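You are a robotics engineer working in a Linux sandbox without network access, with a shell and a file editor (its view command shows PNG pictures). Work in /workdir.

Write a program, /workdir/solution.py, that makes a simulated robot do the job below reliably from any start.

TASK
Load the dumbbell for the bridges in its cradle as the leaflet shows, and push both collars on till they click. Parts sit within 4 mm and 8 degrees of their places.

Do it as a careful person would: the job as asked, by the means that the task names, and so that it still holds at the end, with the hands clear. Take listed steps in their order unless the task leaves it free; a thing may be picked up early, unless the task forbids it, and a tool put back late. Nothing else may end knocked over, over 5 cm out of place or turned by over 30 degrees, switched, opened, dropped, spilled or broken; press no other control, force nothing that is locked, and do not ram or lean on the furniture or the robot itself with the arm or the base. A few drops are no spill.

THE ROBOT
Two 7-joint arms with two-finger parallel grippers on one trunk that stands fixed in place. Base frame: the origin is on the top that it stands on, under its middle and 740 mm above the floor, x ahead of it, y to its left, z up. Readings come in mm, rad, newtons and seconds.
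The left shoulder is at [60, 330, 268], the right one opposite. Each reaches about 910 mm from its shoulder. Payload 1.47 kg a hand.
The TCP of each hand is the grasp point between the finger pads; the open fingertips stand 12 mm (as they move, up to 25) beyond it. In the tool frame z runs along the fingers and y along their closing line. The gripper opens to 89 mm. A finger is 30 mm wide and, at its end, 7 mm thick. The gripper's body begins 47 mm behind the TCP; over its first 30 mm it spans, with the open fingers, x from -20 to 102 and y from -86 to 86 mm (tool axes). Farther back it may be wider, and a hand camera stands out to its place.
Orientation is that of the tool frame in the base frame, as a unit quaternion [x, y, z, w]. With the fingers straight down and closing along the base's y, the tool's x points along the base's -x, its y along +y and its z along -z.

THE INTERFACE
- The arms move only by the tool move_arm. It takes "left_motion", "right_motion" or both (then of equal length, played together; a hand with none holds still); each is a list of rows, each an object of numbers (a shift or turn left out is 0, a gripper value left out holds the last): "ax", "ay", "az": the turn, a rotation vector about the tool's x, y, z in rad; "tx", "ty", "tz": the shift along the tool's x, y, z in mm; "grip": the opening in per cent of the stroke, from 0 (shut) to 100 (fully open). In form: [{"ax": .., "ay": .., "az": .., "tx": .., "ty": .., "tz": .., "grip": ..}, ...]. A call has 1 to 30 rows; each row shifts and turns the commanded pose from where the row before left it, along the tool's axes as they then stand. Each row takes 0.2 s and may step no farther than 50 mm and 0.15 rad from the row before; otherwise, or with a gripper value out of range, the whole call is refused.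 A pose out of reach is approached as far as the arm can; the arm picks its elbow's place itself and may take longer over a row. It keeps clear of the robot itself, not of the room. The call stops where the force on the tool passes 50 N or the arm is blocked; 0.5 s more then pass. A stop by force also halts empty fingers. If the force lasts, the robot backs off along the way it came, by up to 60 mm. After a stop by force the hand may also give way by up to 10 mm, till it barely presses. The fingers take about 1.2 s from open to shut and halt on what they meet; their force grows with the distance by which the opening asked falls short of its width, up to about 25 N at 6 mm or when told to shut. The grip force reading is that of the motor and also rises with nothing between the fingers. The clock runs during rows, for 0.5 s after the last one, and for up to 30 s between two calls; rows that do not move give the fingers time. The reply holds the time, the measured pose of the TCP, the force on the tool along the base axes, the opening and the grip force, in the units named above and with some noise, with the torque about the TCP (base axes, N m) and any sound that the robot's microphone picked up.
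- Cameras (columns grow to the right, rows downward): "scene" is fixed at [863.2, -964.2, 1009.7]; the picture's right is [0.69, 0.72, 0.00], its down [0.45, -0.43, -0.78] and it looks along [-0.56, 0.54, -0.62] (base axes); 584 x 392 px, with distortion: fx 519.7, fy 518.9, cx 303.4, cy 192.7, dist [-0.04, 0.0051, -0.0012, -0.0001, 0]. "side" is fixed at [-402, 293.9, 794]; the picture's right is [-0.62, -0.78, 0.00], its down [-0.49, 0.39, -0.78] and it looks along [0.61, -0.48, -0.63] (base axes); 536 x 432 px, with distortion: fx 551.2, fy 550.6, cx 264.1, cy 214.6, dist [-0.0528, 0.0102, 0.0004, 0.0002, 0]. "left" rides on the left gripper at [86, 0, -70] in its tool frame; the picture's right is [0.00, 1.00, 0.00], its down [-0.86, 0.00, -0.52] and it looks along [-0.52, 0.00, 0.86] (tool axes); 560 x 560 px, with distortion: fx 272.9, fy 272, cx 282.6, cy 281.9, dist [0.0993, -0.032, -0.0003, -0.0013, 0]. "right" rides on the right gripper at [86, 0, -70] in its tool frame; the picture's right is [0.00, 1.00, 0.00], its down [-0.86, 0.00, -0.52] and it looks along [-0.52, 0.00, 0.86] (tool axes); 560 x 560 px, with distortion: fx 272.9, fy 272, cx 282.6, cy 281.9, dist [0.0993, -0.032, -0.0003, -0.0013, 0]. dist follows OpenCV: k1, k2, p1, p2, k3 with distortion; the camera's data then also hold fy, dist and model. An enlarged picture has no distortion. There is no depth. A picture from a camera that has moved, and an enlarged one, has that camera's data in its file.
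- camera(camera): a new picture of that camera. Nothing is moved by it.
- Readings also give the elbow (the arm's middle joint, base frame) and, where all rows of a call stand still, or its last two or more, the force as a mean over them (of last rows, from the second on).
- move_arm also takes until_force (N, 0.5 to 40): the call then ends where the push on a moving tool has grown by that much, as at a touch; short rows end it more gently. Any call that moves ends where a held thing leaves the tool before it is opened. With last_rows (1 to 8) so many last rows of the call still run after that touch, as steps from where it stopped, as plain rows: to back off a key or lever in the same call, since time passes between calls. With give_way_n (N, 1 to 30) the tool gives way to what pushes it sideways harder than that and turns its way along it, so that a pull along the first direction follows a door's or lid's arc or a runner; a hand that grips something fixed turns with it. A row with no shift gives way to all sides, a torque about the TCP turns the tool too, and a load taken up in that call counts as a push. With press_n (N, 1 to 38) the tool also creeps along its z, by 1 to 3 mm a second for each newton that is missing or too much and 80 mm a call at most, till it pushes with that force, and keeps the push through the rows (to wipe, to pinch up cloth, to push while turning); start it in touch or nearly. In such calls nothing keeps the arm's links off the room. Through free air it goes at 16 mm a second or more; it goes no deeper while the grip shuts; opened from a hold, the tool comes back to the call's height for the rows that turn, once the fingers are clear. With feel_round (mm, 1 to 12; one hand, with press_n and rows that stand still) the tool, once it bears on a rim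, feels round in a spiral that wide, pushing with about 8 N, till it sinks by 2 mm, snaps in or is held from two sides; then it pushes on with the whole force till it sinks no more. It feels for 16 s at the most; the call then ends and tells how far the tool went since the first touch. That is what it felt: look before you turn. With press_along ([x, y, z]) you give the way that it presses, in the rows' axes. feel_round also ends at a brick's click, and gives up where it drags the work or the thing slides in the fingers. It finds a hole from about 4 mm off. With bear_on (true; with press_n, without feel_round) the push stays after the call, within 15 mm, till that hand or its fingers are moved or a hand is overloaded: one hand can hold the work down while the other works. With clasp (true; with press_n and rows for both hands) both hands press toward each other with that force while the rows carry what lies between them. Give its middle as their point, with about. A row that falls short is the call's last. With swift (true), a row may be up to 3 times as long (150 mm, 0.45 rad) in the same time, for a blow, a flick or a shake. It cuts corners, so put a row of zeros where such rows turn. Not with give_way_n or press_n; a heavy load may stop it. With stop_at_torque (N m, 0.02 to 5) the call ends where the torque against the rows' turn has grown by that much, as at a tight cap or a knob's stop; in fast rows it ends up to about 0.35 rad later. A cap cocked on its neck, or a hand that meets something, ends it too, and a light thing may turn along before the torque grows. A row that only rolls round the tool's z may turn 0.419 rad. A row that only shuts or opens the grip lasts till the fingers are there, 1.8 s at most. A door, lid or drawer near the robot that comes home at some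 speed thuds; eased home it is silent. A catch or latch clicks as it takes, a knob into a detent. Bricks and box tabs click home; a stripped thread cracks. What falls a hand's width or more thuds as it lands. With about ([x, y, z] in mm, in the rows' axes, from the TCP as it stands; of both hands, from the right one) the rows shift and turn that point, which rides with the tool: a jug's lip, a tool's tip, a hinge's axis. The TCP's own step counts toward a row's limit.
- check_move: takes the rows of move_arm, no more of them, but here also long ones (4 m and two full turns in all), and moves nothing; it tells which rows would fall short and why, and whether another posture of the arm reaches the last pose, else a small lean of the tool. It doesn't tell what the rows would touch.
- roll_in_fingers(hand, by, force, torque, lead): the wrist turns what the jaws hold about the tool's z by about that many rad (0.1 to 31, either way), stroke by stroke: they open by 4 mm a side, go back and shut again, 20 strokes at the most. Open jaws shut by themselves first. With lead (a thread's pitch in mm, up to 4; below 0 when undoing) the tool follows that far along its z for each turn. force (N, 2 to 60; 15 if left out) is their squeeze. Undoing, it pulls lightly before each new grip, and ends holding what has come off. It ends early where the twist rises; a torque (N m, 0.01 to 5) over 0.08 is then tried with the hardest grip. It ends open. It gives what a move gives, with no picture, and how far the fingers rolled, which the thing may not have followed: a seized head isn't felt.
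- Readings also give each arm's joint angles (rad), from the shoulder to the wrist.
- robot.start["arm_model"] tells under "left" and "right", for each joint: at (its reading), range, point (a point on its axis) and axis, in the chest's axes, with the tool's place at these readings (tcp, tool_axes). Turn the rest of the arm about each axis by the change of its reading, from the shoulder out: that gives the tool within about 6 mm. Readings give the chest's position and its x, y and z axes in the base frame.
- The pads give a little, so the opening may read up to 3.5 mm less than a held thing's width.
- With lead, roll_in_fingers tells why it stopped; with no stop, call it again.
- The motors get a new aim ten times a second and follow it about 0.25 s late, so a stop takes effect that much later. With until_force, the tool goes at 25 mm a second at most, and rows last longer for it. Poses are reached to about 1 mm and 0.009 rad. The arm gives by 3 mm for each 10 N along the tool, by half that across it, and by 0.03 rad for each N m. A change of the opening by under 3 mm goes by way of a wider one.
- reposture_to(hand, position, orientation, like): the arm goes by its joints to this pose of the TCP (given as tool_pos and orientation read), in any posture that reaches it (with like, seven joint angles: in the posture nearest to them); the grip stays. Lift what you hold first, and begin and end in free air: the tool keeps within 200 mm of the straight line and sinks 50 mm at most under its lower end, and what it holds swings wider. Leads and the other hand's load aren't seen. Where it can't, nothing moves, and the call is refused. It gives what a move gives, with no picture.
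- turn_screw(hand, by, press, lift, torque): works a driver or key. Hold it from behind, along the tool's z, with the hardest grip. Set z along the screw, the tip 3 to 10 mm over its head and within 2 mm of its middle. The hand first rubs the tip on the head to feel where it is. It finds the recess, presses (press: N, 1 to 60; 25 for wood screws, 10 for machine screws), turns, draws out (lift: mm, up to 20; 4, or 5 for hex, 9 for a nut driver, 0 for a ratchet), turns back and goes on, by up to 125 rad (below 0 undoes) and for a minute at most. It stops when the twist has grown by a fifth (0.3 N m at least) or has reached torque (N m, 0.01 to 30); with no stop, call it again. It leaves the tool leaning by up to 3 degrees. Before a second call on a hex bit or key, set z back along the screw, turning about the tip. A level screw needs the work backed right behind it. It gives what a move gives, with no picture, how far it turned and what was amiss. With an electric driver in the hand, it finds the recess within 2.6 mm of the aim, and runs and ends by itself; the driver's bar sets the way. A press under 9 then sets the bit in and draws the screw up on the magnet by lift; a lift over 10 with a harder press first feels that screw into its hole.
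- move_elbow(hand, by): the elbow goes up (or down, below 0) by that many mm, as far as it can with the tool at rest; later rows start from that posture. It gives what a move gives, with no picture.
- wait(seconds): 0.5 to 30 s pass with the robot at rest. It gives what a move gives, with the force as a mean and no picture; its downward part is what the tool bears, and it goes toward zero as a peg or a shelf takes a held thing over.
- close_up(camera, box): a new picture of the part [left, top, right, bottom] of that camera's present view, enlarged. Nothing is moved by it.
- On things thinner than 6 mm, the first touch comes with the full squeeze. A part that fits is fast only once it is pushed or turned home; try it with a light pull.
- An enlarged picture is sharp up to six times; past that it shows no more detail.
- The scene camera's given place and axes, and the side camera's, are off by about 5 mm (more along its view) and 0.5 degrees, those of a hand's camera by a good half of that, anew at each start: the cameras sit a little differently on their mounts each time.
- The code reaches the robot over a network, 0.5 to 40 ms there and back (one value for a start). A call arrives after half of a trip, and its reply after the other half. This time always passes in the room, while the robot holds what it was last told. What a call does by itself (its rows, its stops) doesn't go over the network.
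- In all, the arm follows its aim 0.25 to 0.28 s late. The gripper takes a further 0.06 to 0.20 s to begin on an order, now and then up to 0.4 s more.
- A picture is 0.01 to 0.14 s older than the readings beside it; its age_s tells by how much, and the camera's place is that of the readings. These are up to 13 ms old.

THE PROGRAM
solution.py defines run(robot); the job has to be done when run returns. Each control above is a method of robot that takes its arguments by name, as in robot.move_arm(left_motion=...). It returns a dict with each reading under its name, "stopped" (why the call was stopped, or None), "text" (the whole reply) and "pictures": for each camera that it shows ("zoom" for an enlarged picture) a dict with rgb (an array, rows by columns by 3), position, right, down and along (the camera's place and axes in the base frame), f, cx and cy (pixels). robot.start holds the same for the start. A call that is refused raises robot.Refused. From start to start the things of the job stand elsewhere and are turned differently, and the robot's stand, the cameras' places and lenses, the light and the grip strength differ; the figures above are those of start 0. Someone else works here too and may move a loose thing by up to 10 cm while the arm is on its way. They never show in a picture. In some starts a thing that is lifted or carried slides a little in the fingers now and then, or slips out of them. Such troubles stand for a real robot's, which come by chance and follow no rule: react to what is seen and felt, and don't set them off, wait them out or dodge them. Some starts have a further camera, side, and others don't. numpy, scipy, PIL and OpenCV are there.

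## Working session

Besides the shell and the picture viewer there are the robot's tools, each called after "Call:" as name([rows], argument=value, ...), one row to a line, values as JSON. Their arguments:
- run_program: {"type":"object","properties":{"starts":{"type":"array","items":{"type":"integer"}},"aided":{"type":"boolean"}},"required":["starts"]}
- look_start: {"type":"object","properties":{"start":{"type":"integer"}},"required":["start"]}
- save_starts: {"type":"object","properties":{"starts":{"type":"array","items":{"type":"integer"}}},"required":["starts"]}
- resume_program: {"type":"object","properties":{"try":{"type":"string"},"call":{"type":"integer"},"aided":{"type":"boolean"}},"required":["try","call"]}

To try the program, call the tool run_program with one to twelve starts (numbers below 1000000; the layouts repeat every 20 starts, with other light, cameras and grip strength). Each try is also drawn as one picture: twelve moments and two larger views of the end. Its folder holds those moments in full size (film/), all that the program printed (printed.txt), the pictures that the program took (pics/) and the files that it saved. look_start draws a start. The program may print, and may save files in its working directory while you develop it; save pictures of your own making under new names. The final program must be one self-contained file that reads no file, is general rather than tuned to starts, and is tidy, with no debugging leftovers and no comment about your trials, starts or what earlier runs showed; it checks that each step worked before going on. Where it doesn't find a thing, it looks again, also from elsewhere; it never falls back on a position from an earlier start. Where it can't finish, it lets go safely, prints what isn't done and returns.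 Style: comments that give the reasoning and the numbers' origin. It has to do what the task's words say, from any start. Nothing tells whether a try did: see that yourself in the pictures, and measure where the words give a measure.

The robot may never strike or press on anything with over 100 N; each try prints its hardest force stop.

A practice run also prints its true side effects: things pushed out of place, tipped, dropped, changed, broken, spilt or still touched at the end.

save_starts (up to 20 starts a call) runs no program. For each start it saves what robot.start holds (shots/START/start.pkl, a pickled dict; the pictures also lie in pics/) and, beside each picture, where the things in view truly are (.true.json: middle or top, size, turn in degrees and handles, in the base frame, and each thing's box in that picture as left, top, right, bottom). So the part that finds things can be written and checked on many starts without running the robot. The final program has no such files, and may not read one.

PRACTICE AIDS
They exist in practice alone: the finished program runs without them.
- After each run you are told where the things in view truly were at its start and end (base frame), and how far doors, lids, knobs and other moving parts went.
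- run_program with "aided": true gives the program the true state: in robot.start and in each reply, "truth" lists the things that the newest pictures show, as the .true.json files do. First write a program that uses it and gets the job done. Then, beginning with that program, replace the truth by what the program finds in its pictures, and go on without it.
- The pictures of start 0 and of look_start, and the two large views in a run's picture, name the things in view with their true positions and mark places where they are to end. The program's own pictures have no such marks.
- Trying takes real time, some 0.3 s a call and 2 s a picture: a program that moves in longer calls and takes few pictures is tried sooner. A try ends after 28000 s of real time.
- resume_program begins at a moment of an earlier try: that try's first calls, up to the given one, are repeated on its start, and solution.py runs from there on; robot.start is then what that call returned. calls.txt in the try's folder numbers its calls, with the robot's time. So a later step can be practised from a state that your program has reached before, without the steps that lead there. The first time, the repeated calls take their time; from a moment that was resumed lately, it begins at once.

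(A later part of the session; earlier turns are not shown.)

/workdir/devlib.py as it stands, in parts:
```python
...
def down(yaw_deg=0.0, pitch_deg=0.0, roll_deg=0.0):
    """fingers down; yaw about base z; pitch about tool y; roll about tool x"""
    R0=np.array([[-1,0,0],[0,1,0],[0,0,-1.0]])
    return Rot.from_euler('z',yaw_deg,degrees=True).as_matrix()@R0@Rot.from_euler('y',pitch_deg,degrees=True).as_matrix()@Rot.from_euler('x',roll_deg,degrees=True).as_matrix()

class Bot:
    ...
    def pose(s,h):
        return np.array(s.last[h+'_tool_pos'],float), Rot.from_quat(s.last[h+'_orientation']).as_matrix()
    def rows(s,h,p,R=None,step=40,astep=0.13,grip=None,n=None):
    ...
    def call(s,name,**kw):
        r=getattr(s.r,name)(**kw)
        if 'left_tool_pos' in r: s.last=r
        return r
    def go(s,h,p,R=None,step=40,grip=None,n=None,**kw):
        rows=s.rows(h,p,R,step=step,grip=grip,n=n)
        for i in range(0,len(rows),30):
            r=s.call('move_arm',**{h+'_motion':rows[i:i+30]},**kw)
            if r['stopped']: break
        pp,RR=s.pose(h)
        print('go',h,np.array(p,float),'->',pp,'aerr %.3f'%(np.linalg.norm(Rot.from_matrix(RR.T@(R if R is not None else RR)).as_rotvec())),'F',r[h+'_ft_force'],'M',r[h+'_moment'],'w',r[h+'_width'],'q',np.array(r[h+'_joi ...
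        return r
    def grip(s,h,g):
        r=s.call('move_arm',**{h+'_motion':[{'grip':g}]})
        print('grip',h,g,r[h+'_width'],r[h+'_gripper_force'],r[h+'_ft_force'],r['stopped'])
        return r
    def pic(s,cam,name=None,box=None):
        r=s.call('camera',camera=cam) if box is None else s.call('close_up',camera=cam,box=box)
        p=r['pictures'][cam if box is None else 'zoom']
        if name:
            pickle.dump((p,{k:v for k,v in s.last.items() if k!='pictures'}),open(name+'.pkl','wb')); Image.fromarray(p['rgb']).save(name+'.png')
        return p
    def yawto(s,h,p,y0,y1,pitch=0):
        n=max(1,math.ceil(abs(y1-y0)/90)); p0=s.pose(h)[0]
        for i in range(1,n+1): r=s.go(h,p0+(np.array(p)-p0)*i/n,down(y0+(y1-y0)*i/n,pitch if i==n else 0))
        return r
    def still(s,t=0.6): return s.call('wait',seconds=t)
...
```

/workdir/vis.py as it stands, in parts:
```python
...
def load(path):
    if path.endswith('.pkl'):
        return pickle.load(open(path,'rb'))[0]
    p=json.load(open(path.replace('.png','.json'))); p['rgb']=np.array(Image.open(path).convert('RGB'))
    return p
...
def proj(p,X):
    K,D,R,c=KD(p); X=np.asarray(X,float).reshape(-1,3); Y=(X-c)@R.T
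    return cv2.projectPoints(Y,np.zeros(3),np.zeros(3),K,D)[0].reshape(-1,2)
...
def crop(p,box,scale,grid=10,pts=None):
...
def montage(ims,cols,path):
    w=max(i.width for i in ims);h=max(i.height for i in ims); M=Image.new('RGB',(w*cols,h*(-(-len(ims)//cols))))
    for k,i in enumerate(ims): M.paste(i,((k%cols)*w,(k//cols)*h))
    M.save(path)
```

View /workdir/tmp/a.png

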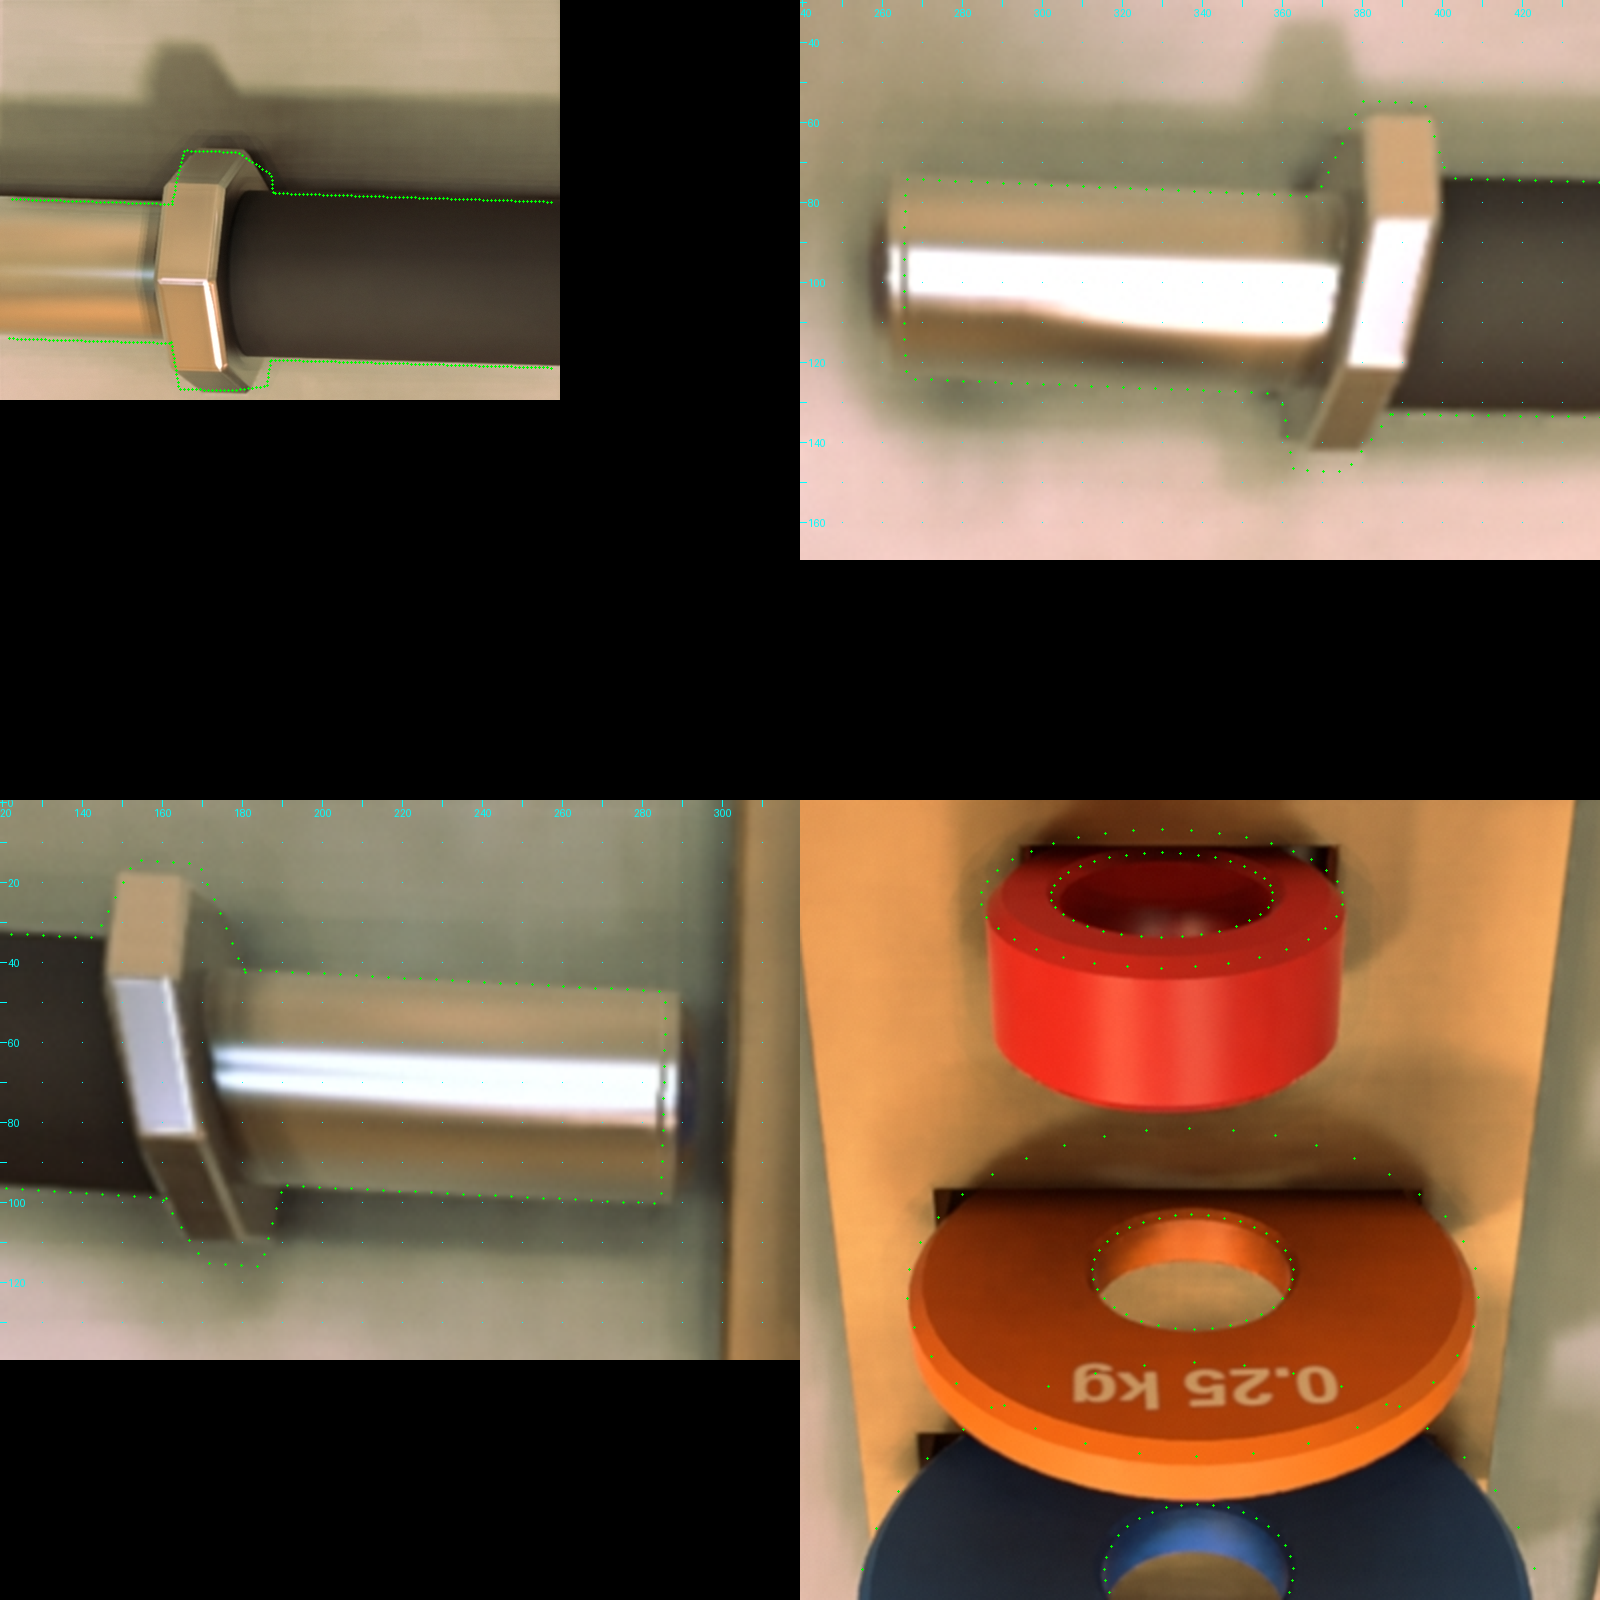

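Call:
run_program(starts=[3])

```text
start 3: the program ran to its end; ended at 55 s after 69 calls; force stops 0; side effects: none; picture: runs/005_start3/film.png
truly, at the start (base frame, mm): dumbbell bar middle [248.0, -156.0, 20.0], turned -164.0 degrees; large weight plate middle [248.0, 36.0, 53.0], turned 180.0 degrees; large weight plate middle [248.0, 82.0, 53.0], turned 180.0 degrees; small weight plate middle [247.0, 128.0, 43.0], turned 180.0 degrees; large weight plate middle [247.0, -336.0, 53.0], turned 180.0 degrees; large weight plate middle [247.0, -382.0, 53.0], turned 180.0 degrees; small weight plate middle [243.0, -428.0, 43.0], turned 0.0 degrees; lock collar middle [243.0, 174.0, 37.0], turned 180.0 degrees; lock collar middle [243.0, -474.0, 37.0], turned 0.0 degrees; leaflet middle [416.0, -150.0, 133.0], turned -90.0 degrees; leaflet middle [671.0, -150.0, 133.0], turned 90.0 degrees
truly, at the end (base frame, mm): dumbbell bar middle [248.0, -156.0, 20.0], turned -164.0 degrees; large weight plate middle [248.0, 36.0, 53.0], turned 180.0 degrees; large weight plate middle [248.0, 82.0, 53.0], turned 180.0 degrees; small weight plate middle [247.0, 128.0, 43.0], turned 180.0 degrees; large weight plate middle [247.0, -336.0, 53.0], turned 180.0 degrees; large weight plate middle [247.0, -382.0, 53.0], turned 180.0 degrees; small weight plate middle [243.0, -428.0, 43.0], turned 0.0 degrees; lock collar middle [243.0, 174.0, 37.0], turned 180.0 degrees; lock collar middle [243.0, -474.0, 37.0], turned 0.0 degrees; leaflet middle [416.0, -150.0, 133.0], turned -90.0 degrees
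s the last pose from here)
-285 -20 [-0.34  0.   -0.94]  check [ 135.26 -285.     89.19] right hand would fall short: row 4 (row 4: the arm would meet the robot's body; short by 21.0 mm and 0.07 rad; no clear posture reaches the last pose from here)
-285 -30 [-0.5   0.   -0.87]  check [ 140.   -285.     86.98] right hand would fall short: row 4 (row 4: the arm would meet the robot's body; short by 18.0 mm and 0.087 rad; no clear posture reaches the last pose from here; it does with the tool turned by [-0.454, 0.0, 0.262] rad about the base axes)
-285 -45 [-0.71  0.   -0.71]  check [ 146.21 -285.     82.21] right hand would fall short: row 4 (row 4: the arm would meet the robot's body; short by 16.0 mm and 0.105 rad; no clear posture reaches the last pose from here; it does with the tool turned by [-0.367, 0.0, 0.367] rad about the base axes)
-285 -60 [-0.87  0.   -0.5 ]  check [ 150.98 -285.     76.  ] right hand would fall short: row 4 (row 4: the arm would meet the robot's body; short by 15.0 mm and 0.122 rad; no clear posture reaches the last pose from here; it does with the tool turned by [-0.14, 0.0, 0.227] rad about the base axes)
-300 0 [ 0.  0. -1.]  check [ 125. -300.   91.] right hand would fall short: row 2, 3, 4 (row 2: the arm would meet the robot's body; short by 10.0 mm and 0.0 rad; no clear posture reaches the last pose from here)
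-300 -20 [-0.34  0.   -0.94]  check [ 135.26 -300.     89.19] right hand would fall short: row 4 (row 4: the arm would meet the robot's body; short by 28.0 mm and 0.087 rad; no clear posture reaches the last pose from here)
-300 -30 [-0.5   0.   -0.87]  check [ 140.   -300.     86.98] right hand would fall short: row 4 (row 4: the arm would meet the robot's body; short by 17.0 mm and 0.07 rad; no clear posture reaches the last pose from here; it does with the tool turned by [-0.454, 0.0, 0.262] rad about the base axes)
-300 -45 [-0.71  0.   -0.71]  check [ 146.21 -300.     82.21] right hand would fall short: row 4 (row 4: the arm would meet the robot's body; short by 16.0 mm and 0.105 rad; no clear posture reaches the last pose from here; it does with the tool turned by [-0.262, -0.367, 0.262] rad about the base axes)
-300 -60 [-0.87  0.   -0.5 ]  check [ 150.98 -300.     76.  ] right hand would fall short: row 4 (row 4: the arm would meet the robot's body; short by 13.0 mm and 0.105 rad; no clear posture reaches the last pose from here; it does with the tool turned by [-0.14, 0.0, 0.227] rad about the base axes)
```

```bash
cd /workdir; cut -c1-170 runs/005_start3/printed.txt | head -52; python3 -c "
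from vis import *
D='runs/005_start3/'
ims=[]
for n in ['p0','p1']:
    p=load(D+n+'.pkl');a=np.arange(60)*np.pi/30
    pts=np.vstack([proj(p,np.c_[60+r*np.cos(a),-330+r*np.sin(a),0*a+z]) for r,z in[(63,0),(46,60)]])
    ims.append(crop(p,(0,0,560,560),1,0,pts))
ims.append(crop(load(D+'s1.pkl'),(160,100,440,380),2,0))
montage(ims,3,'tmp/a.png')
"
```

```text
go left [292.7 -59.3 284.4] -> [293.2 -57.7 283.4] aerr 0.004 F [0.1, 0.0, -0.3] M [0.0, 0.0, -0.03] w 88.8 q [ 0.85 -0.09  0.17  1.98  0.01  1.25 -0.56] None []
go left [200. -50. 230.] -> [199.  -53.3 231.2] aerr 0.004 F [1.0, 0.2, -0.8] M [0.02, 0.03, 0.03] w 88.8 q [ 0.8  -0.23  0.4   2.25  0.09  1.1   1.15] None []
arr 6.4 [199.  -53.3 231.2] [ 2.  4. -0.] [1.0, 0.2, -0.8] [0.02, 0.03, 0.03]
wait 7.4 [199.3 -53.3 231.3] [2. 4. 4.] [0.1, 0.2, -0.2] [0.03, -0.01, 0.0]
wait 8.4 [199.3 -53.3 231.3] [ 0.  4. -6.] [0.4, -1.5, -0.2] [-0.02, -0.02, -0.01]
wait 9.4 [199.3 -53.3 231.3] [ 2.  4. -6.] [0.0, 0.1, 0.5] [0.01, -0.01, 0.0]
wait 10.4 [199.3 -53.3 231.3] [ 2.  4. -6.] [-0.7, -0.4, -0.5] [-0.01, -0.04, 0.05]
zero 11.2 [199.3 -53.3 231.3] [ 0.  4. -6.] [-0.1, -0.2, 0.2] [-0.02, -0.01, 0.01]
zero 11.9 [199.3 -53.3 231.3] [ 2.  4. -6.] [0.6, 0.5, -0.1] [-0.03, -0.01, 0.02]
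zero 12.6 [199.3 -53.3 231.3] [ 0.  4. -6.] [0.5, 0.6, 0.1] [0.01, -0.02, 0.02]
tx.3 13.4 [200.2 -52.  230.1] [ 2.  4. -6.] [0.1, -0.4, 0.3] [-0.01, -0.03, -0.01]
tx.3 14.1 [200.1 -52.2 230.3] [ 0.  4. -6.] [-1.0, 0.1, 0.6] [-0.03, 0.03, 0.0]
tx.3 14.8 [201.5 -51.9 230.1] [ 2.  4. -6.] [0.4, -0.3, 0.5] [-0.03, -0.01, 0.01]
tx.3 15.6 [201.3 -52.1 231.5] [ 0.  4. -6.] [-0.9, 0.1, 0.0] [-0.03, 0.01, 0.02]
tx.3 16.3 [201.3 -52.1 231.4] [ 2.  4. -6.] [-0.5, 0.3, -0.2] [0.0, 0.02, 0.0]
tx.3 17.0 [201.3 -52.1 231.4] [ 2.  4. -6.] [0.2, 0.4, -0.2] [0.0, 0.0, 0.0]
tx-.3 17.7 [201.3 -52.1 231.4] [ 2.  4. -6.] [0.2, 0.4, 0.3] [-0.03, 0.02, -0.02]
tx-.3 18.5 [201.3 -52.1 231.4] [ 2.  4. -6.] [0.3, -0.2, 0.3] [0.01, 0.06, 0.01]
tx-.3 19.2 [201.3 -52.1 231.4] [ 2.  4. -6.] [0.2, -0.4, 0.4] [0.02, 0.02, 0.01]
tx-.3 19.9 [201.  -51.  231.3] [ 0.  4. -6.] [-0.6, 0.7, -0.1] [0.03, 0.01, 0.01]
tx-.3 20.6 [200.1 -52.  231.2] [ 2.  4. -6.] [0.0, -0.1, 0.0] [0.0, 0.01, 0.0]
tx-.3 21.4 [199.  -52.3 229.9] [ 2.  4. -6.] [-0.3, -0.2, 0.7] [0.0, -0.01, 0.04]
ty-80 22.3 [200.3  29.7 228.7] [-4.  4. -6.] [0.4, -0.3, 0.4] [-0.01, 0.0, -0.02]
wait 23.3 [200.3  29.6 228.6] [ 2.  4. -6.] [-0.3, 0.4, 0.6] [0.02, -0.01, -0.01]
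ty+80 24.4 [201.6 -51.3 229.2] [-2.  2. -6.] [0.5, -0.3, 0.1] [-0.01, -0.02, 0.01]
wait 25.4 [201.3 -50.7 229.2] [-4.  2. -6.] [0.0, -1.0, 0.9] [-0.01, 0.01, 0.0]
ty-80 26.3 [198.3  30.9 231. ] [-6.  2. -6.] [0.1, 0.2, 0.0] [0.0, -0.01, -0.02]
wait 27.4 [198.2  30.8 231. ] [-4.  2. -6.] [0.4, 0.1, 0.8] [0.02, 0.01, -0.01]
ty+80 28.3 [198.5 -50.5 228.7] [ 0.  2. -6.] [-0.9, 0.0, 0.0] [0.01, 0.01, -0.04]
wait 29.3 [198.4 -50.3 228.7] [-4.  2. -6.] [0.3, 0.1, -1.2] [-0.01, -0.01, -0.01]
tz-40 30.6 [199.  -51.4 270.4] [-4.  2. -6.] [-1.0, 0.9, 0.1] [0.0, 0.03, -0.01]
wait 31.6 [198.9 -51.4 270. ] [-4.  2. -6.] [-0.5, 0.0, -0.8] [0.0, 0.02, 0.04]
tz+40 33.0 [198.1 -52.5 229.6] [-2.  2. -6.] [-0.3, -1.2, -0.5] [0.02, 0.01, 0.02]
wait 34.0 [198.2 -52.4 230. ] [-4.  2. -6.] [0.8, 0.1, -0.6] [-0.03, -0.01, -0.03]
tz-40 35.3 [198.9 -53.3 272.2] [-4.  2. -6.] [-0.5, 0.4, -0.6] [0.0, 0.0, 0.02]
wait 36.3 [198.7 -53.5 272.1] [-4.  2. -6.] [-0.1, 1.2, -0.1] [-0.01, 0.01, 0.01]
tz+40 37.6 [198.  -52.3 228.9] [-4.  2. -6.] [0.1, 0.0, 0.3] [0.01, 0.01, -0.02]
wait 38.6 [197.7 -52.2 228.6] [-4.  2. -6.] [0.7, -0.4, -0.5] [-0.01, 0.03, -0.01]
go left [300. 200. 250.] -> [249.9  78.3 237.7] aerr 0.007 F [-0.8, -0.3, 0.2] M [-0.02, -0.02, 0.02] w 88.8 q [ 0.64 -0.56  0.24  2.51  0.14  1.18  0.79] stopped in row 
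go right [ 209.1  -565.15  332.05] -> [ 209.5 -565.8  332.5] aerr 0.005 F [-0.3, 0.7, -0.4] M [0.02, -0.02, 0.0] w 89.0 q [-0.95 -0.68 -0.04  2.33 -0.03  1.49  0.6 ] None
go right [ 350. -400.  300.] -> [ 348.8 -399.7  300.4] aerr 0.006 F [0.0, -0.4, 0.7] M [-0.02, -0.02, 0.01] w 89.0 q [-0.34 -0.63  0.07  2.39  0.05  1.38 -0.29] None []
go right [ 200. -150.  170.] -> [ 199.5 -154.1  168.7] aerr 0.013 F [0.6, 0.0, 0.3] M [0.03, 0.03, 0.01] w 89.0 q [ 0.12 -1.13  0.71  2.85  0.64  1.36  0.31] None []
go right [ 200. -240.  150.] -> [ 199.4 -237.7  151. ] aerr 0.007 F [-0.4, 0.0, -0.5] M [0.01, -0.05, 0.0] w 89.0 q [ 0.09 -1.34  0.48  3.05  0.48  1.43  0.13] None []
go right [ 230. -280.  170.] -> [ 229.6 -280.3  168.7] aerr 0.006 F [-0.4, 0.5, 0.6] M [-0.01, 0.0, -0.02] w 89.0 q [-0.07 -1.23  0.33  3.    0.32  1.37 -0.03] None []
-240 0 [ 0.  0. -1.]  check [ 125. -240.   91.] right hand would fall short: row 3, 4 (row 3: joint 2, 4 at its end (1 is at the shoulder); short by 10.0 mm and 0.0 rad; 
-240 -20 [-0.34  0.   -0.94]  check [ 135.26 -240.     89.19] right hand would fall short: row 4 (row 4: the arm would meet the robot's body; short by 16.0 mm and 0.052 r
-240 -30 [-0.5   0.   -0.87]  check [ 140.   -240.     86.98] right hand would fall short: row 4 (row 4: the arm would meet the robot's body; short by 13.0 mm and 0.052 r
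-240 -45 [-0.71  0.   -0.71]  check [ 146.21 -240.     82.21] right hand would fall short: row 4 (row 4: the arm would meet the robot's body; short by 7.0 mm and 0.035 ra
-240 -60 [-0.87  0.   -0.5 ]  check [ 150.98 -240.     76.  ] every row is in reach
-260 0 [ 0.  0. -1.]  check [ 125. -260.   91.] right hand would fall short: row 3, 4 (row 3: joint 4 at its end (1 is at the shoulder); short by 20.0 mm and 0.0 rad; no 
-260 -20 [-0.34  0.   -0.94]  check [ 135.26 -260.     89.19] right hand would fall short: row 4 (row 4: the arm would meet the robot's body; short by 19.0 mm and 0.052 r
-260 -30 [-0.5   0.   -0.87]  check [ 140.   -260.     86.98] right hand would fall short: row 4 (row 4: the arm would meet the robot's body; short by 17.0 mm and 0.07 ra
```

View /workdir/tmp/a.png

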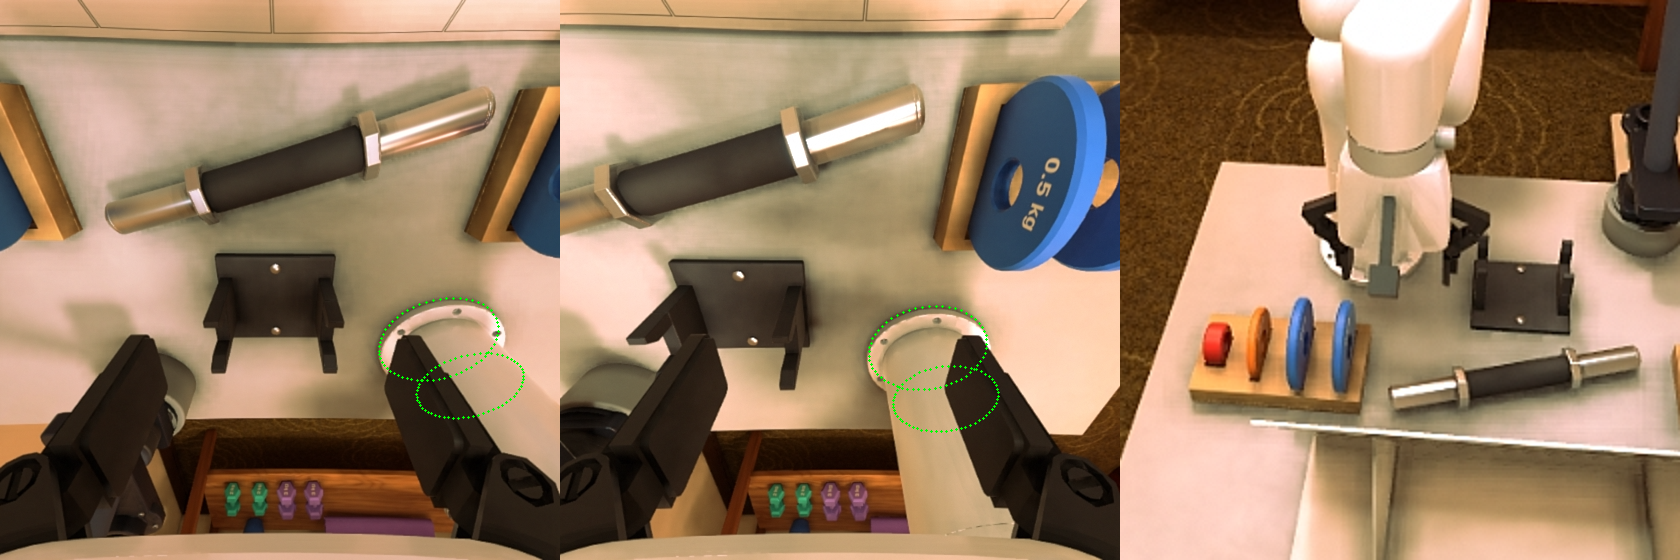

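```bash
cd /workdir; grep -n 'stopped in' runs/005_start3/printed.txt; grep -E '^-2[46]0' runs/005_start3/printed.txt | cut -c1-330; cat > kin.py <<'EOF'
import numpy as np, pickle
from scipy.spatial.transform import Rotation as Rot
from scipy.optimize import least_squares
st=pickle.load(open('/workdir/shots/0/start.pkl','rb'))
def fk(h,q,pts=False):
    m=st['arm_model'][h]; R=np.eye(3);t=np.zeros(3);P=[]
    for i in range(7):
        p=np.array(m['point'][i]);P.append(R@p+t+[0,0,268])
        Ri=Rot.from_rotvec(np.array(m['axis'][i])/np.linalg.norm(m['axis'][i])*(q[i]-m['at'][i])).as_matrix()
        t=t+R@(p-Ri@p);R=R@Ri
    p=R@np.array(m['tcp'])+t+[0,0,268];T=R@np.array(m['tool_axes']).T
    return (p,T,np.array(P)) if pts else (p,T)
def ik(h,p,R,q0,fix=None):
    rg=np.array(st['arm_model'][h]['range'])
    def f(q):
        a,T=fk(h,q); r=np.r_[a-p,200*Rot.from_matrix(T.T@R).as_rotvec(),.05*(q-q0)]
        return r if fix is None else np.r_[r,100*(q[fix[0]]-fix[1])]
    s=least_squares(f,np.clip(q0,rg[:,0]+1e-3,rg[:,1]-1e-3),bounds=(rg[:,0],rg[:,1])); return s.x,np.linalg.norm(s.fun[:6])
EOF
python3 -c "
from kin import *
np.set_printoptions(precision=2,suppress=True)
print(fk('left',[ 0.64,-0.56,0.24,2.51,0.14,1.18,0.79],True))
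print(fk('right',[ 0.09,-1.34,0.48,3.05,0.48,1.43,0.13],True))
"
```

```text
39:go left [300. 200. 250.] -> [249.9  78.3 237.7] aerr 0.007 F [-0.8, -0.3, 0.2] M [-0.02, -0.02, 0.02] w 88.8 q [ 0.64 -0.56  0.24  2.51  0.14  1.18  0.79] stopped in row 6 (left hand): the arm was blocked (forearm on something outside); the commanded pose is now the measured one []
-240 0 [ 0.  0. -1.]  check [ 125. -240.   91.] right hand would fall short: row 3, 4 (row 3: joint 2, 4 at its end (1 is at the shoulder); short by 10.0 mm and 0.0 rad; no clear posture reaches the last pose from here)
-240 -20 [-0.34  0.   -0.94]  check [ 135.26 -240.     89.19] right hand would fall short: row 4 (row 4: the arm would meet the robot's body; short by 16.0 mm and 0.052 rad; no clear posture reaches the last pose from here; it does with the tool turned by [-0.244, 0.0, 0.087] rad about the base axes)
-240 -30 [-0.5   0.   -0.87]  check [ 140.   -240.     86.98] right hand would fall short: row 4 (row 4: the arm would meet the robot's body; short by 13.0 mm and 0.052 rad; no clear posture reaches the last pose from here; it does with the tool turned by [-0.227, 0.0, 0.122] rad about the base axes)
-240 -45 [-0.71  0.   -0.71]  check [ 146.21 -240.     82.21] right hand would fall short: row 4 (row 4: the arm would meet the robot's body; short by 7.0 mm and 0.035 rad; no clear posture reaches the last pose from here; it does with the tool turned by [-0.122, -0.192, 0.14] rad about the base axes)
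-240 -60 [-0.87  0.   -0.5 ]  check [ 150.98 -240.     76.  ] every row is in reach
-260 0 [ 0.  0. -1.]  check [ 125. -260.   91.] right hand would fall short: row 3, 4 (row 3: joint 4 at its end (1 is at the shoulder); short by 20.0 mm and 0.0 rad; no clear posture reaches the last pose from here)
-260 -20 [-0.34  0.   -0.94]  check [ 135.26 -260.     89.19] right hand would fall short: row 4 (row 4: the arm would meet the robot's body; short by 19.0 mm and 0.052 rad; no clear posture reaches the last pose from here)
-260 -30 [-0.5   0.   -0.87]  check [ 140.   -260.     86.98] right hand would fall short: row 4 (row 4: the arm would meet the robot's body; short by 17.0 mm and 0.07 rad; no clear posture reaches the last pose from here; it does with the tool turned by [-0.314, -0.367, 0.192] rad about the base axes)
-260 -45 [-0.71  0.   -0.71]  check [ 146.21 -260.     82.21] right hand would fall short: row 4 (row 4: the arm would meet the robot's body; short by 16.0 mm and 0.105 rad; no clear posture reaches the last pose from here; it does with the tool turned by [-0.192, 0.0, 0.192] rad about the base axes)
-260 -60 [-0.87  0.   -0.5 ]  check [ 150.98 -260.     76.  ] right hand would fall short: row 4 (row 4: the arm would meet the robot's body; short by 12.0 mm and 0.105 rad; no clear posture reaches the last pose from here; it does with the tool turned by [-0.14, 0.0, 0.227] rad about the base axes)
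(array([251.14,  78.45, 237.95]), array([[ 1., -0., -0.],
       [-0., -1., -0.],
       [-0.,  0., -1.]]), array([[ 60.  , 330.  , 268.  ],
       [ 60.  , 330.  , 268.  ],
       [-64.87, 422.96, 516.27],
       [-37.66, 387.14, 543.33],
       [197.87, 133.37, 484.6 ],
       [197.87, 133.37, 484.6 ],
       [251.24,  78.97, 387.75]]))
(array([ 198.58, -237.86,  150.13]), array([[ 1.  ,  0.  , -0.01],
       [ 0.  , -1.  ,  0.01],
       [-0.01, -0.01, -1.  ]]), array([[  60.  , -330.  ,  268.  ],
       [  60.  , -330.  ,  268.  ],
       [-224.08, -355.66,  335.04],
       [-215.67, -330.55,  380.39],
       [ 125.61, -249.46,  397.57],
       [ 125.61, -249.46,  397.57],
       [ 200.02, -238.88,  299.92]]))
```

View /workdir/runs/005_start3/film.png

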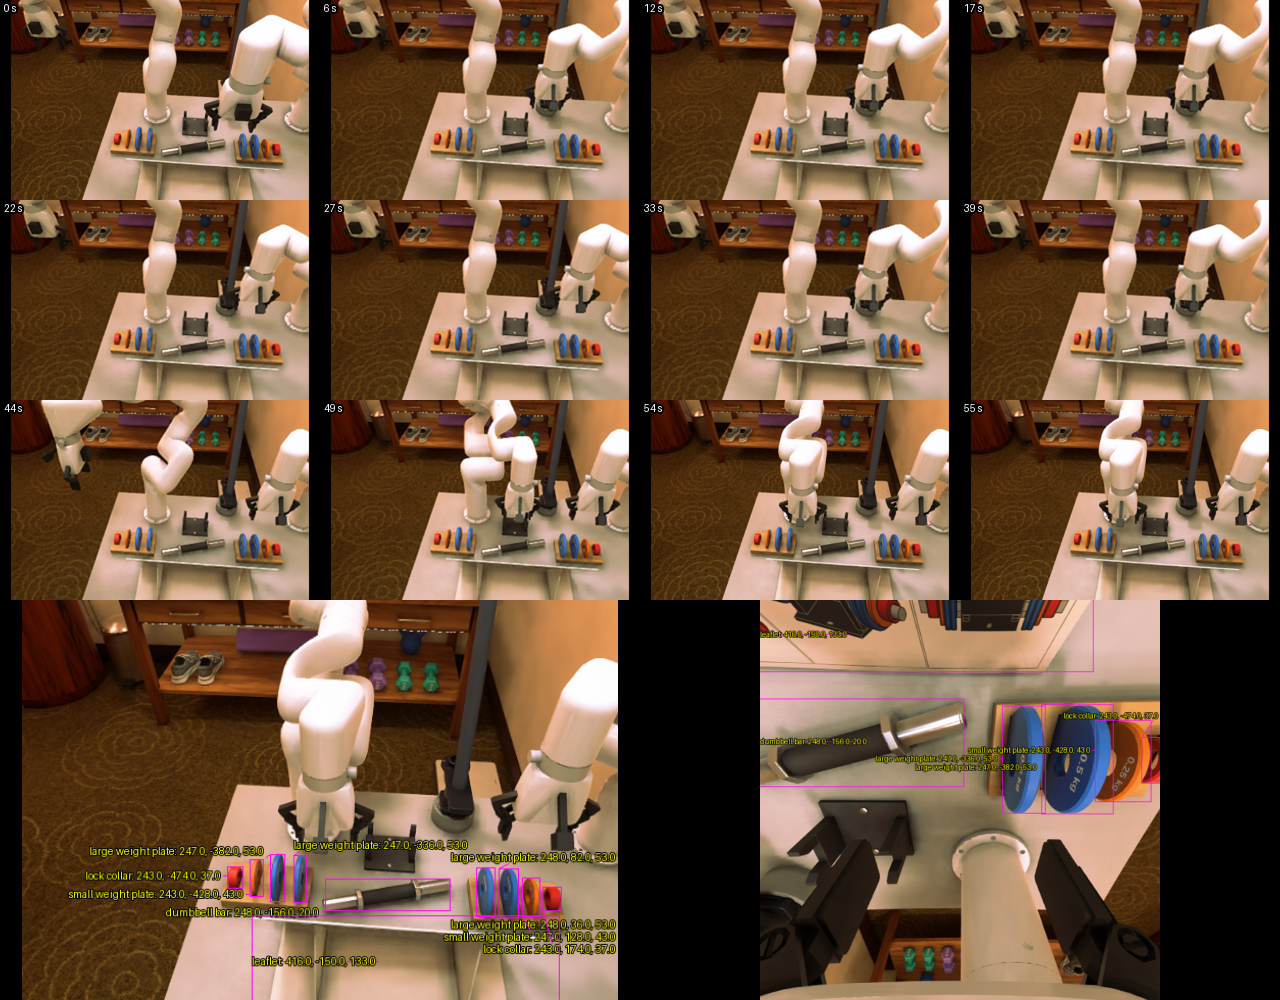

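```bash
cd /workdir; python3 -c "
from vis import *
S=lambda s,c:pickle.load(open(f'shots/{s}/start.pkl','rb'))['pictures'][c]
ims=[]
for s,c,y0 in [(3,'scene',-150),(3,'side',-150),(0,'scene',-100),(2,'scene',-50),(9,'scene',-50),(8,'scene',0)]:
    p=S(s,c)
    pts=np.vstack([proj(p,[[x,y0+y,z] for x in range(-300,500,20)]) for y,z in[(600,0),(650,-740)]])
    ims.append(crop(p,(0,0,584,432),1,20,pts))
montage(ims,3,'tmp/a.png')
"
```

```text
(no output)
```

View /workdir/tmp/a.png

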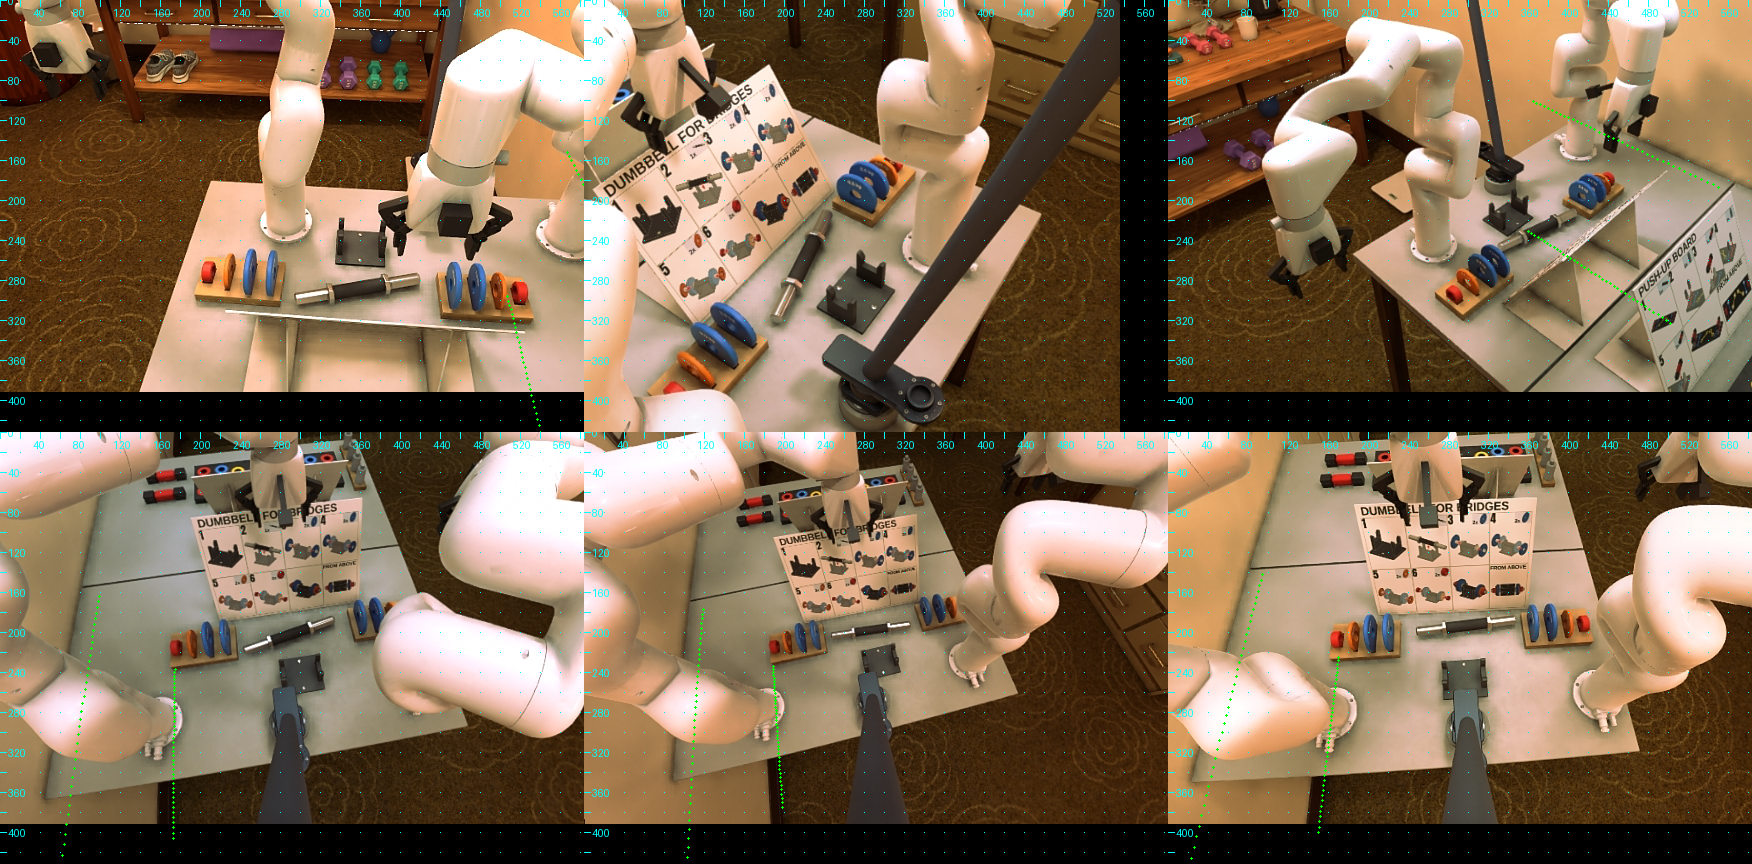

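```bash
cd /workdir; cat >> devlib.py <<'EOF'
    def fine(s,h,p,R,tol=0.6,tries=5):
        for i in range(tries):
            pp,RR=s.pose(h)
            if np.linalg.norm(pp-p)<tol: break
            s.call('move_arm',**{h+'_motion':s.rows(h,p,R)+[{}]})
        print('  fine',i,s.pose(h)[0]-p)
    def truth(s,cam='scene',only=None):
        r=s.call('camera',camera=cam)
        for t in r.get('truth',[]):
            if t['name']!='leaflet' and t['centre'][0]<200 or (only and only in t['name']): print('   T',t['name'],t['centre'],t['yaw'],t['tilt'])
    def force(s,h):
        r=s.still(.6); print('  force',r[h+'_ft_force'],r[h+'_moment'],r[h+'_tool_pos'],r[h+'_width'],[l for l in r['text'].split('\n') if 'ound' in l or 'click' in l]); return np.array(r[h+'_ft_force'])
EOF
cat devlib.py > solution.py; cat >> solution.py <<'EOF'

def run(robot):
    b=Bot(robot); h='left'; y0=-50; A=np.array([125,y0,61.4])
    b.yawto(h,[240,-74,200],0,268)
    b.go(h,[240,-74,80],down(268),grip=62); b.fine(h,[240,-74,80],down(268))
    b.go(h,[240,-74,28],down(268),step=10,until_force=8)
    b.force(h); b.grip(h,0); b.force(h); b.pic(h,'g0')
    b.go(h,[240,-74,120],down(268),step=15); b.force(h); b.truth(only='bar')
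    R=down(270)
    b.go(h,[125,y0,120],R,step=20); b.fine(h,[125,y0,110],R); b.pic(h,'g1')
    r=b.go(h,[125,y0,64],R,step=5,until_force=6); print(r['text']); b.force(h); b.truth()
    b.grip(h,55); b.go(h,[125,y0,160],R,step=15); b.truth(); b.pic(h,'g2')
    R=down(180)
    b.go(h,[200,50,190],down(225)); b.go(h,[248,136,150],R,grip=36); b.fine(h,[248,136,140],R); b.pic(h,'g3')
    b.go(h,[248,136,97],R,step=8,until_force=8); b.force(h); b.grip(h,0); b.force(h); g=b.pose(h)[0]-[248,136,53]; print('g',g)
    b.go(h,[248,136,150],R,step=10); b.force(h); b.pic(h,'g4'); b.truth(only='large')
    b.go(h,[200,100,150],R,step=15)
    b.go(h,A+[35,145,0]+g,R,step=15); b.go(h,A+[0,145,0]+g,R,step=10); b.fine(h,A+[0,142,0]+g,R); b.force(h); b.pic(h,'g5'); b.truth()
    for y in(132,124,110,90,75,66):
        r=b.go(h,A+[0,y,0]+g,R,step=4,until_force=10); b.force(h)
        if r['stopped']: break
    b.truth(); b.pic(h,'g6')
    b.grip(h,22); b.force(h); p=b.pose(h)[0]; b.go(h,p+[0,0,70],R,step=10); b.truth(); b.pic(h,'g7')
EOF
```

```text
(no output)
```

Call:
run_program(starts=[1], aided=true)

```text
start 1: the program ran to its end; ended at 82 s after 71 calls; force stops 0; side effects: none; picture: runs/006_start1/film.png
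truly, at the start (base frame, mm): dumbbell bar middle [240.0, -74.0, 20.0], turned 178.0 degrees; large weight plate middle [248.0, 136.0, 53.0], turned 180.0 degrees; large weight plate middle [248.0, 182.0, 53.0], turned 180.0 degrees; small weight plate middle [247.0, 228.0, 43.0], turned 180.0 degrees; large weight plate middle [247.0, -236.0, 53.0], turned 180.0 degrees; large weight plate middle [247.0, -282.0, 53.0], turned 180.0 degrees; small weight plate middle [243.0, -328.0, 43.0], turned 0.0 degrees; lock collar middle [243.0, 274.0, 37.0], turned 180.0 degrees; lock collar middle [243.0, -374.0, 37.0], turned 0.0 degrees; leaflet middle [415.0, -61.0, 133.0], turned -91.0 degrees
truly, at the end (base frame, mm): dumbbell bar middle [126.0, -52.0, 62.0], turned -180.0 degrees; large weight plate middle [126.0, 24.0, 61.0], turned 180.0 degrees; large weight plate middle [248.0, 182.0, 53.0], turned 180.0 degrees; small weight plate middle [247.0, 228.0, 43.0], turned 180.0 degrees; large weight plate middle [247.0, -236.0, 53.0], turned 180.0 degrees; large weight plate middle [247.0, -282.0, 53.0], turned 180.0 degrees; small weight plate middle [243.0, -328.0, 43.0], turned 0.0 degrees; lock collar middle [243.0, 274.0, 37.0], turned 180.0 degrees; lock collar middle [243.0, -374.0, 37.0], turned 0.0 degrees; leaflet middle [415.0, -61.0, 133.0], turned -91.0 degrees
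.24 -0.56 -0.08  2.94 -0.06  0.77  1.21] None []
go left [124.4  94.5 105.2] -> [123.7  95.7 106.3] aerr 0.009 F [0.0, 0.1, -3.8] M [0.0, 0.03, 0.04] w 10.7 q [ 1.3  -0.65  0.    2.98  0.01  0.81  1.3 ] None []
  fine 4 [ 1.  -0.1 -0.3]
  force [0.5, 0.5, -4.4] [0.02, -0.02, 0.02] [125.4, 91.3, 105.0] 10.7 []
   T dumbbell bar [126.0, -50.0, 62.0] 180.0 90
   T large weight plate [126.0, 91.0, 61.0] -169.0 89
go left [124.4  81.5 105.2] -> [123.8  81.9 104.9] aerr 0.008 F [-0.7, -0.1, -3.8] M [-0.04, 0.01, 0.0] w 10.7 q [ 1.3  -0.58  0.02  2.94  0.01  0.77  1.32] None []
  force [0.6, -0.1, -5.8] [-0.01, -0.01, -0.03] [123.8, 82.0, 104.9] 10.7 []
go left [124.4  73.5 105.2] -> [124.9  73.5 105.1] aerr 0.004 F [0.0, 0.2, -5.0] M [-0.04, -0.03, -0.03] w 10.7 q [ 1.31 -0.53  0.02  2.91  0.01  0.76  1.31] None []
  force [-0.4, -0.2, -4.6] [-0.01, -0.03, -0.04] [124.9, 73.7, 105.1] 10.7 []
go left [124.4  59.5 105.2] -> [124.5  58.3 105.1] aerr 0.006 F [-0.5, -0.6, -5.2] M [-0.01, 0.01, -0.04] w 10.7 q [ 1.31 -0.47  0.03  2.87  0.02  0.74  1.31] None []
  force [-0.5, -0.9, -5.4] [0.03, 0.03, -0.04] [124.5, 58.4, 105.2] 10.7 []
go left [124.4  39.5 105.2] -> [124.1  39.4 105.7] aerr 0.007 F [0.3, -0.9, -5.1] M [-0.02, -0.01, 0.0] w 10.7 q [ 1.31 -0.39  0.05  2.81  0.03  0.72  1.34] None []
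  force [-0.9, 0.3, -4.6] [-0.02, -0.03, 0.02] [124.2, 39.4, 105.3] 10.7 []
go left [124.4  24.5 105.2] -> [123.8  25.4 104.8] aerr 0.007 F [0.8, 1.8, -5.4] M [0.06, 0.0, 0.0] w 10.7 q [ 1.31 -0.33  0.06  2.77  0.02  0.71  1.35] None []
  force [-0.1, 2.4, -5.4] [0.1, 0.0, -0.01] [123.8, 25.3, 104.8] 10.7 []
go left [124.4  15.5 105.2] -> [124.5  24.3 106.3] aerr 0.009 F [-0.3, 4.4, -1.0] M [0.06, 0.05, -0.05] w 10.7 q [ 1.3  -0.33  0.07  2.76  0.02  0.72  1.35] stopped in row 3 (left hand): the force on the tool changed by as much as was asked; the commanded pose now lies on the row's line, as far along as the tool got []
  force [0.1, 3.1, -0.4] [0.05, 0.05, -0.04] [124.6, 24.4, 106.3] 10.7 []
   T dumbbell bar [125.0, -52.0, 62.0] 180.0 90
   T large weight plate [125.0, 24.0, 63.0] -171.0 90
grip left 22 19.9 0.6 [-0.2, -1.7, 3.4] None
  force [-0.2, -0.6, 2.6] [-0.09, 0.02, 0.03] [124.5, 23.4, 107.7] 19.9 []
go left [124.5  23.4 177.7] -> [124.   24.  174.5] aerr 0.007 F [-0.3, 0.2, -0.5] M [0.03, 0.0, -0.02] w 19.9 q [ 1.29 -0.48  0.07  2.65  0.04  0.97  1.34] None []
   T dumbbell bar [126.0, -52.0, 62.0] -180.0 90
   T large weight plate [126.0, 24.0, 61.0] 180.0 90
```

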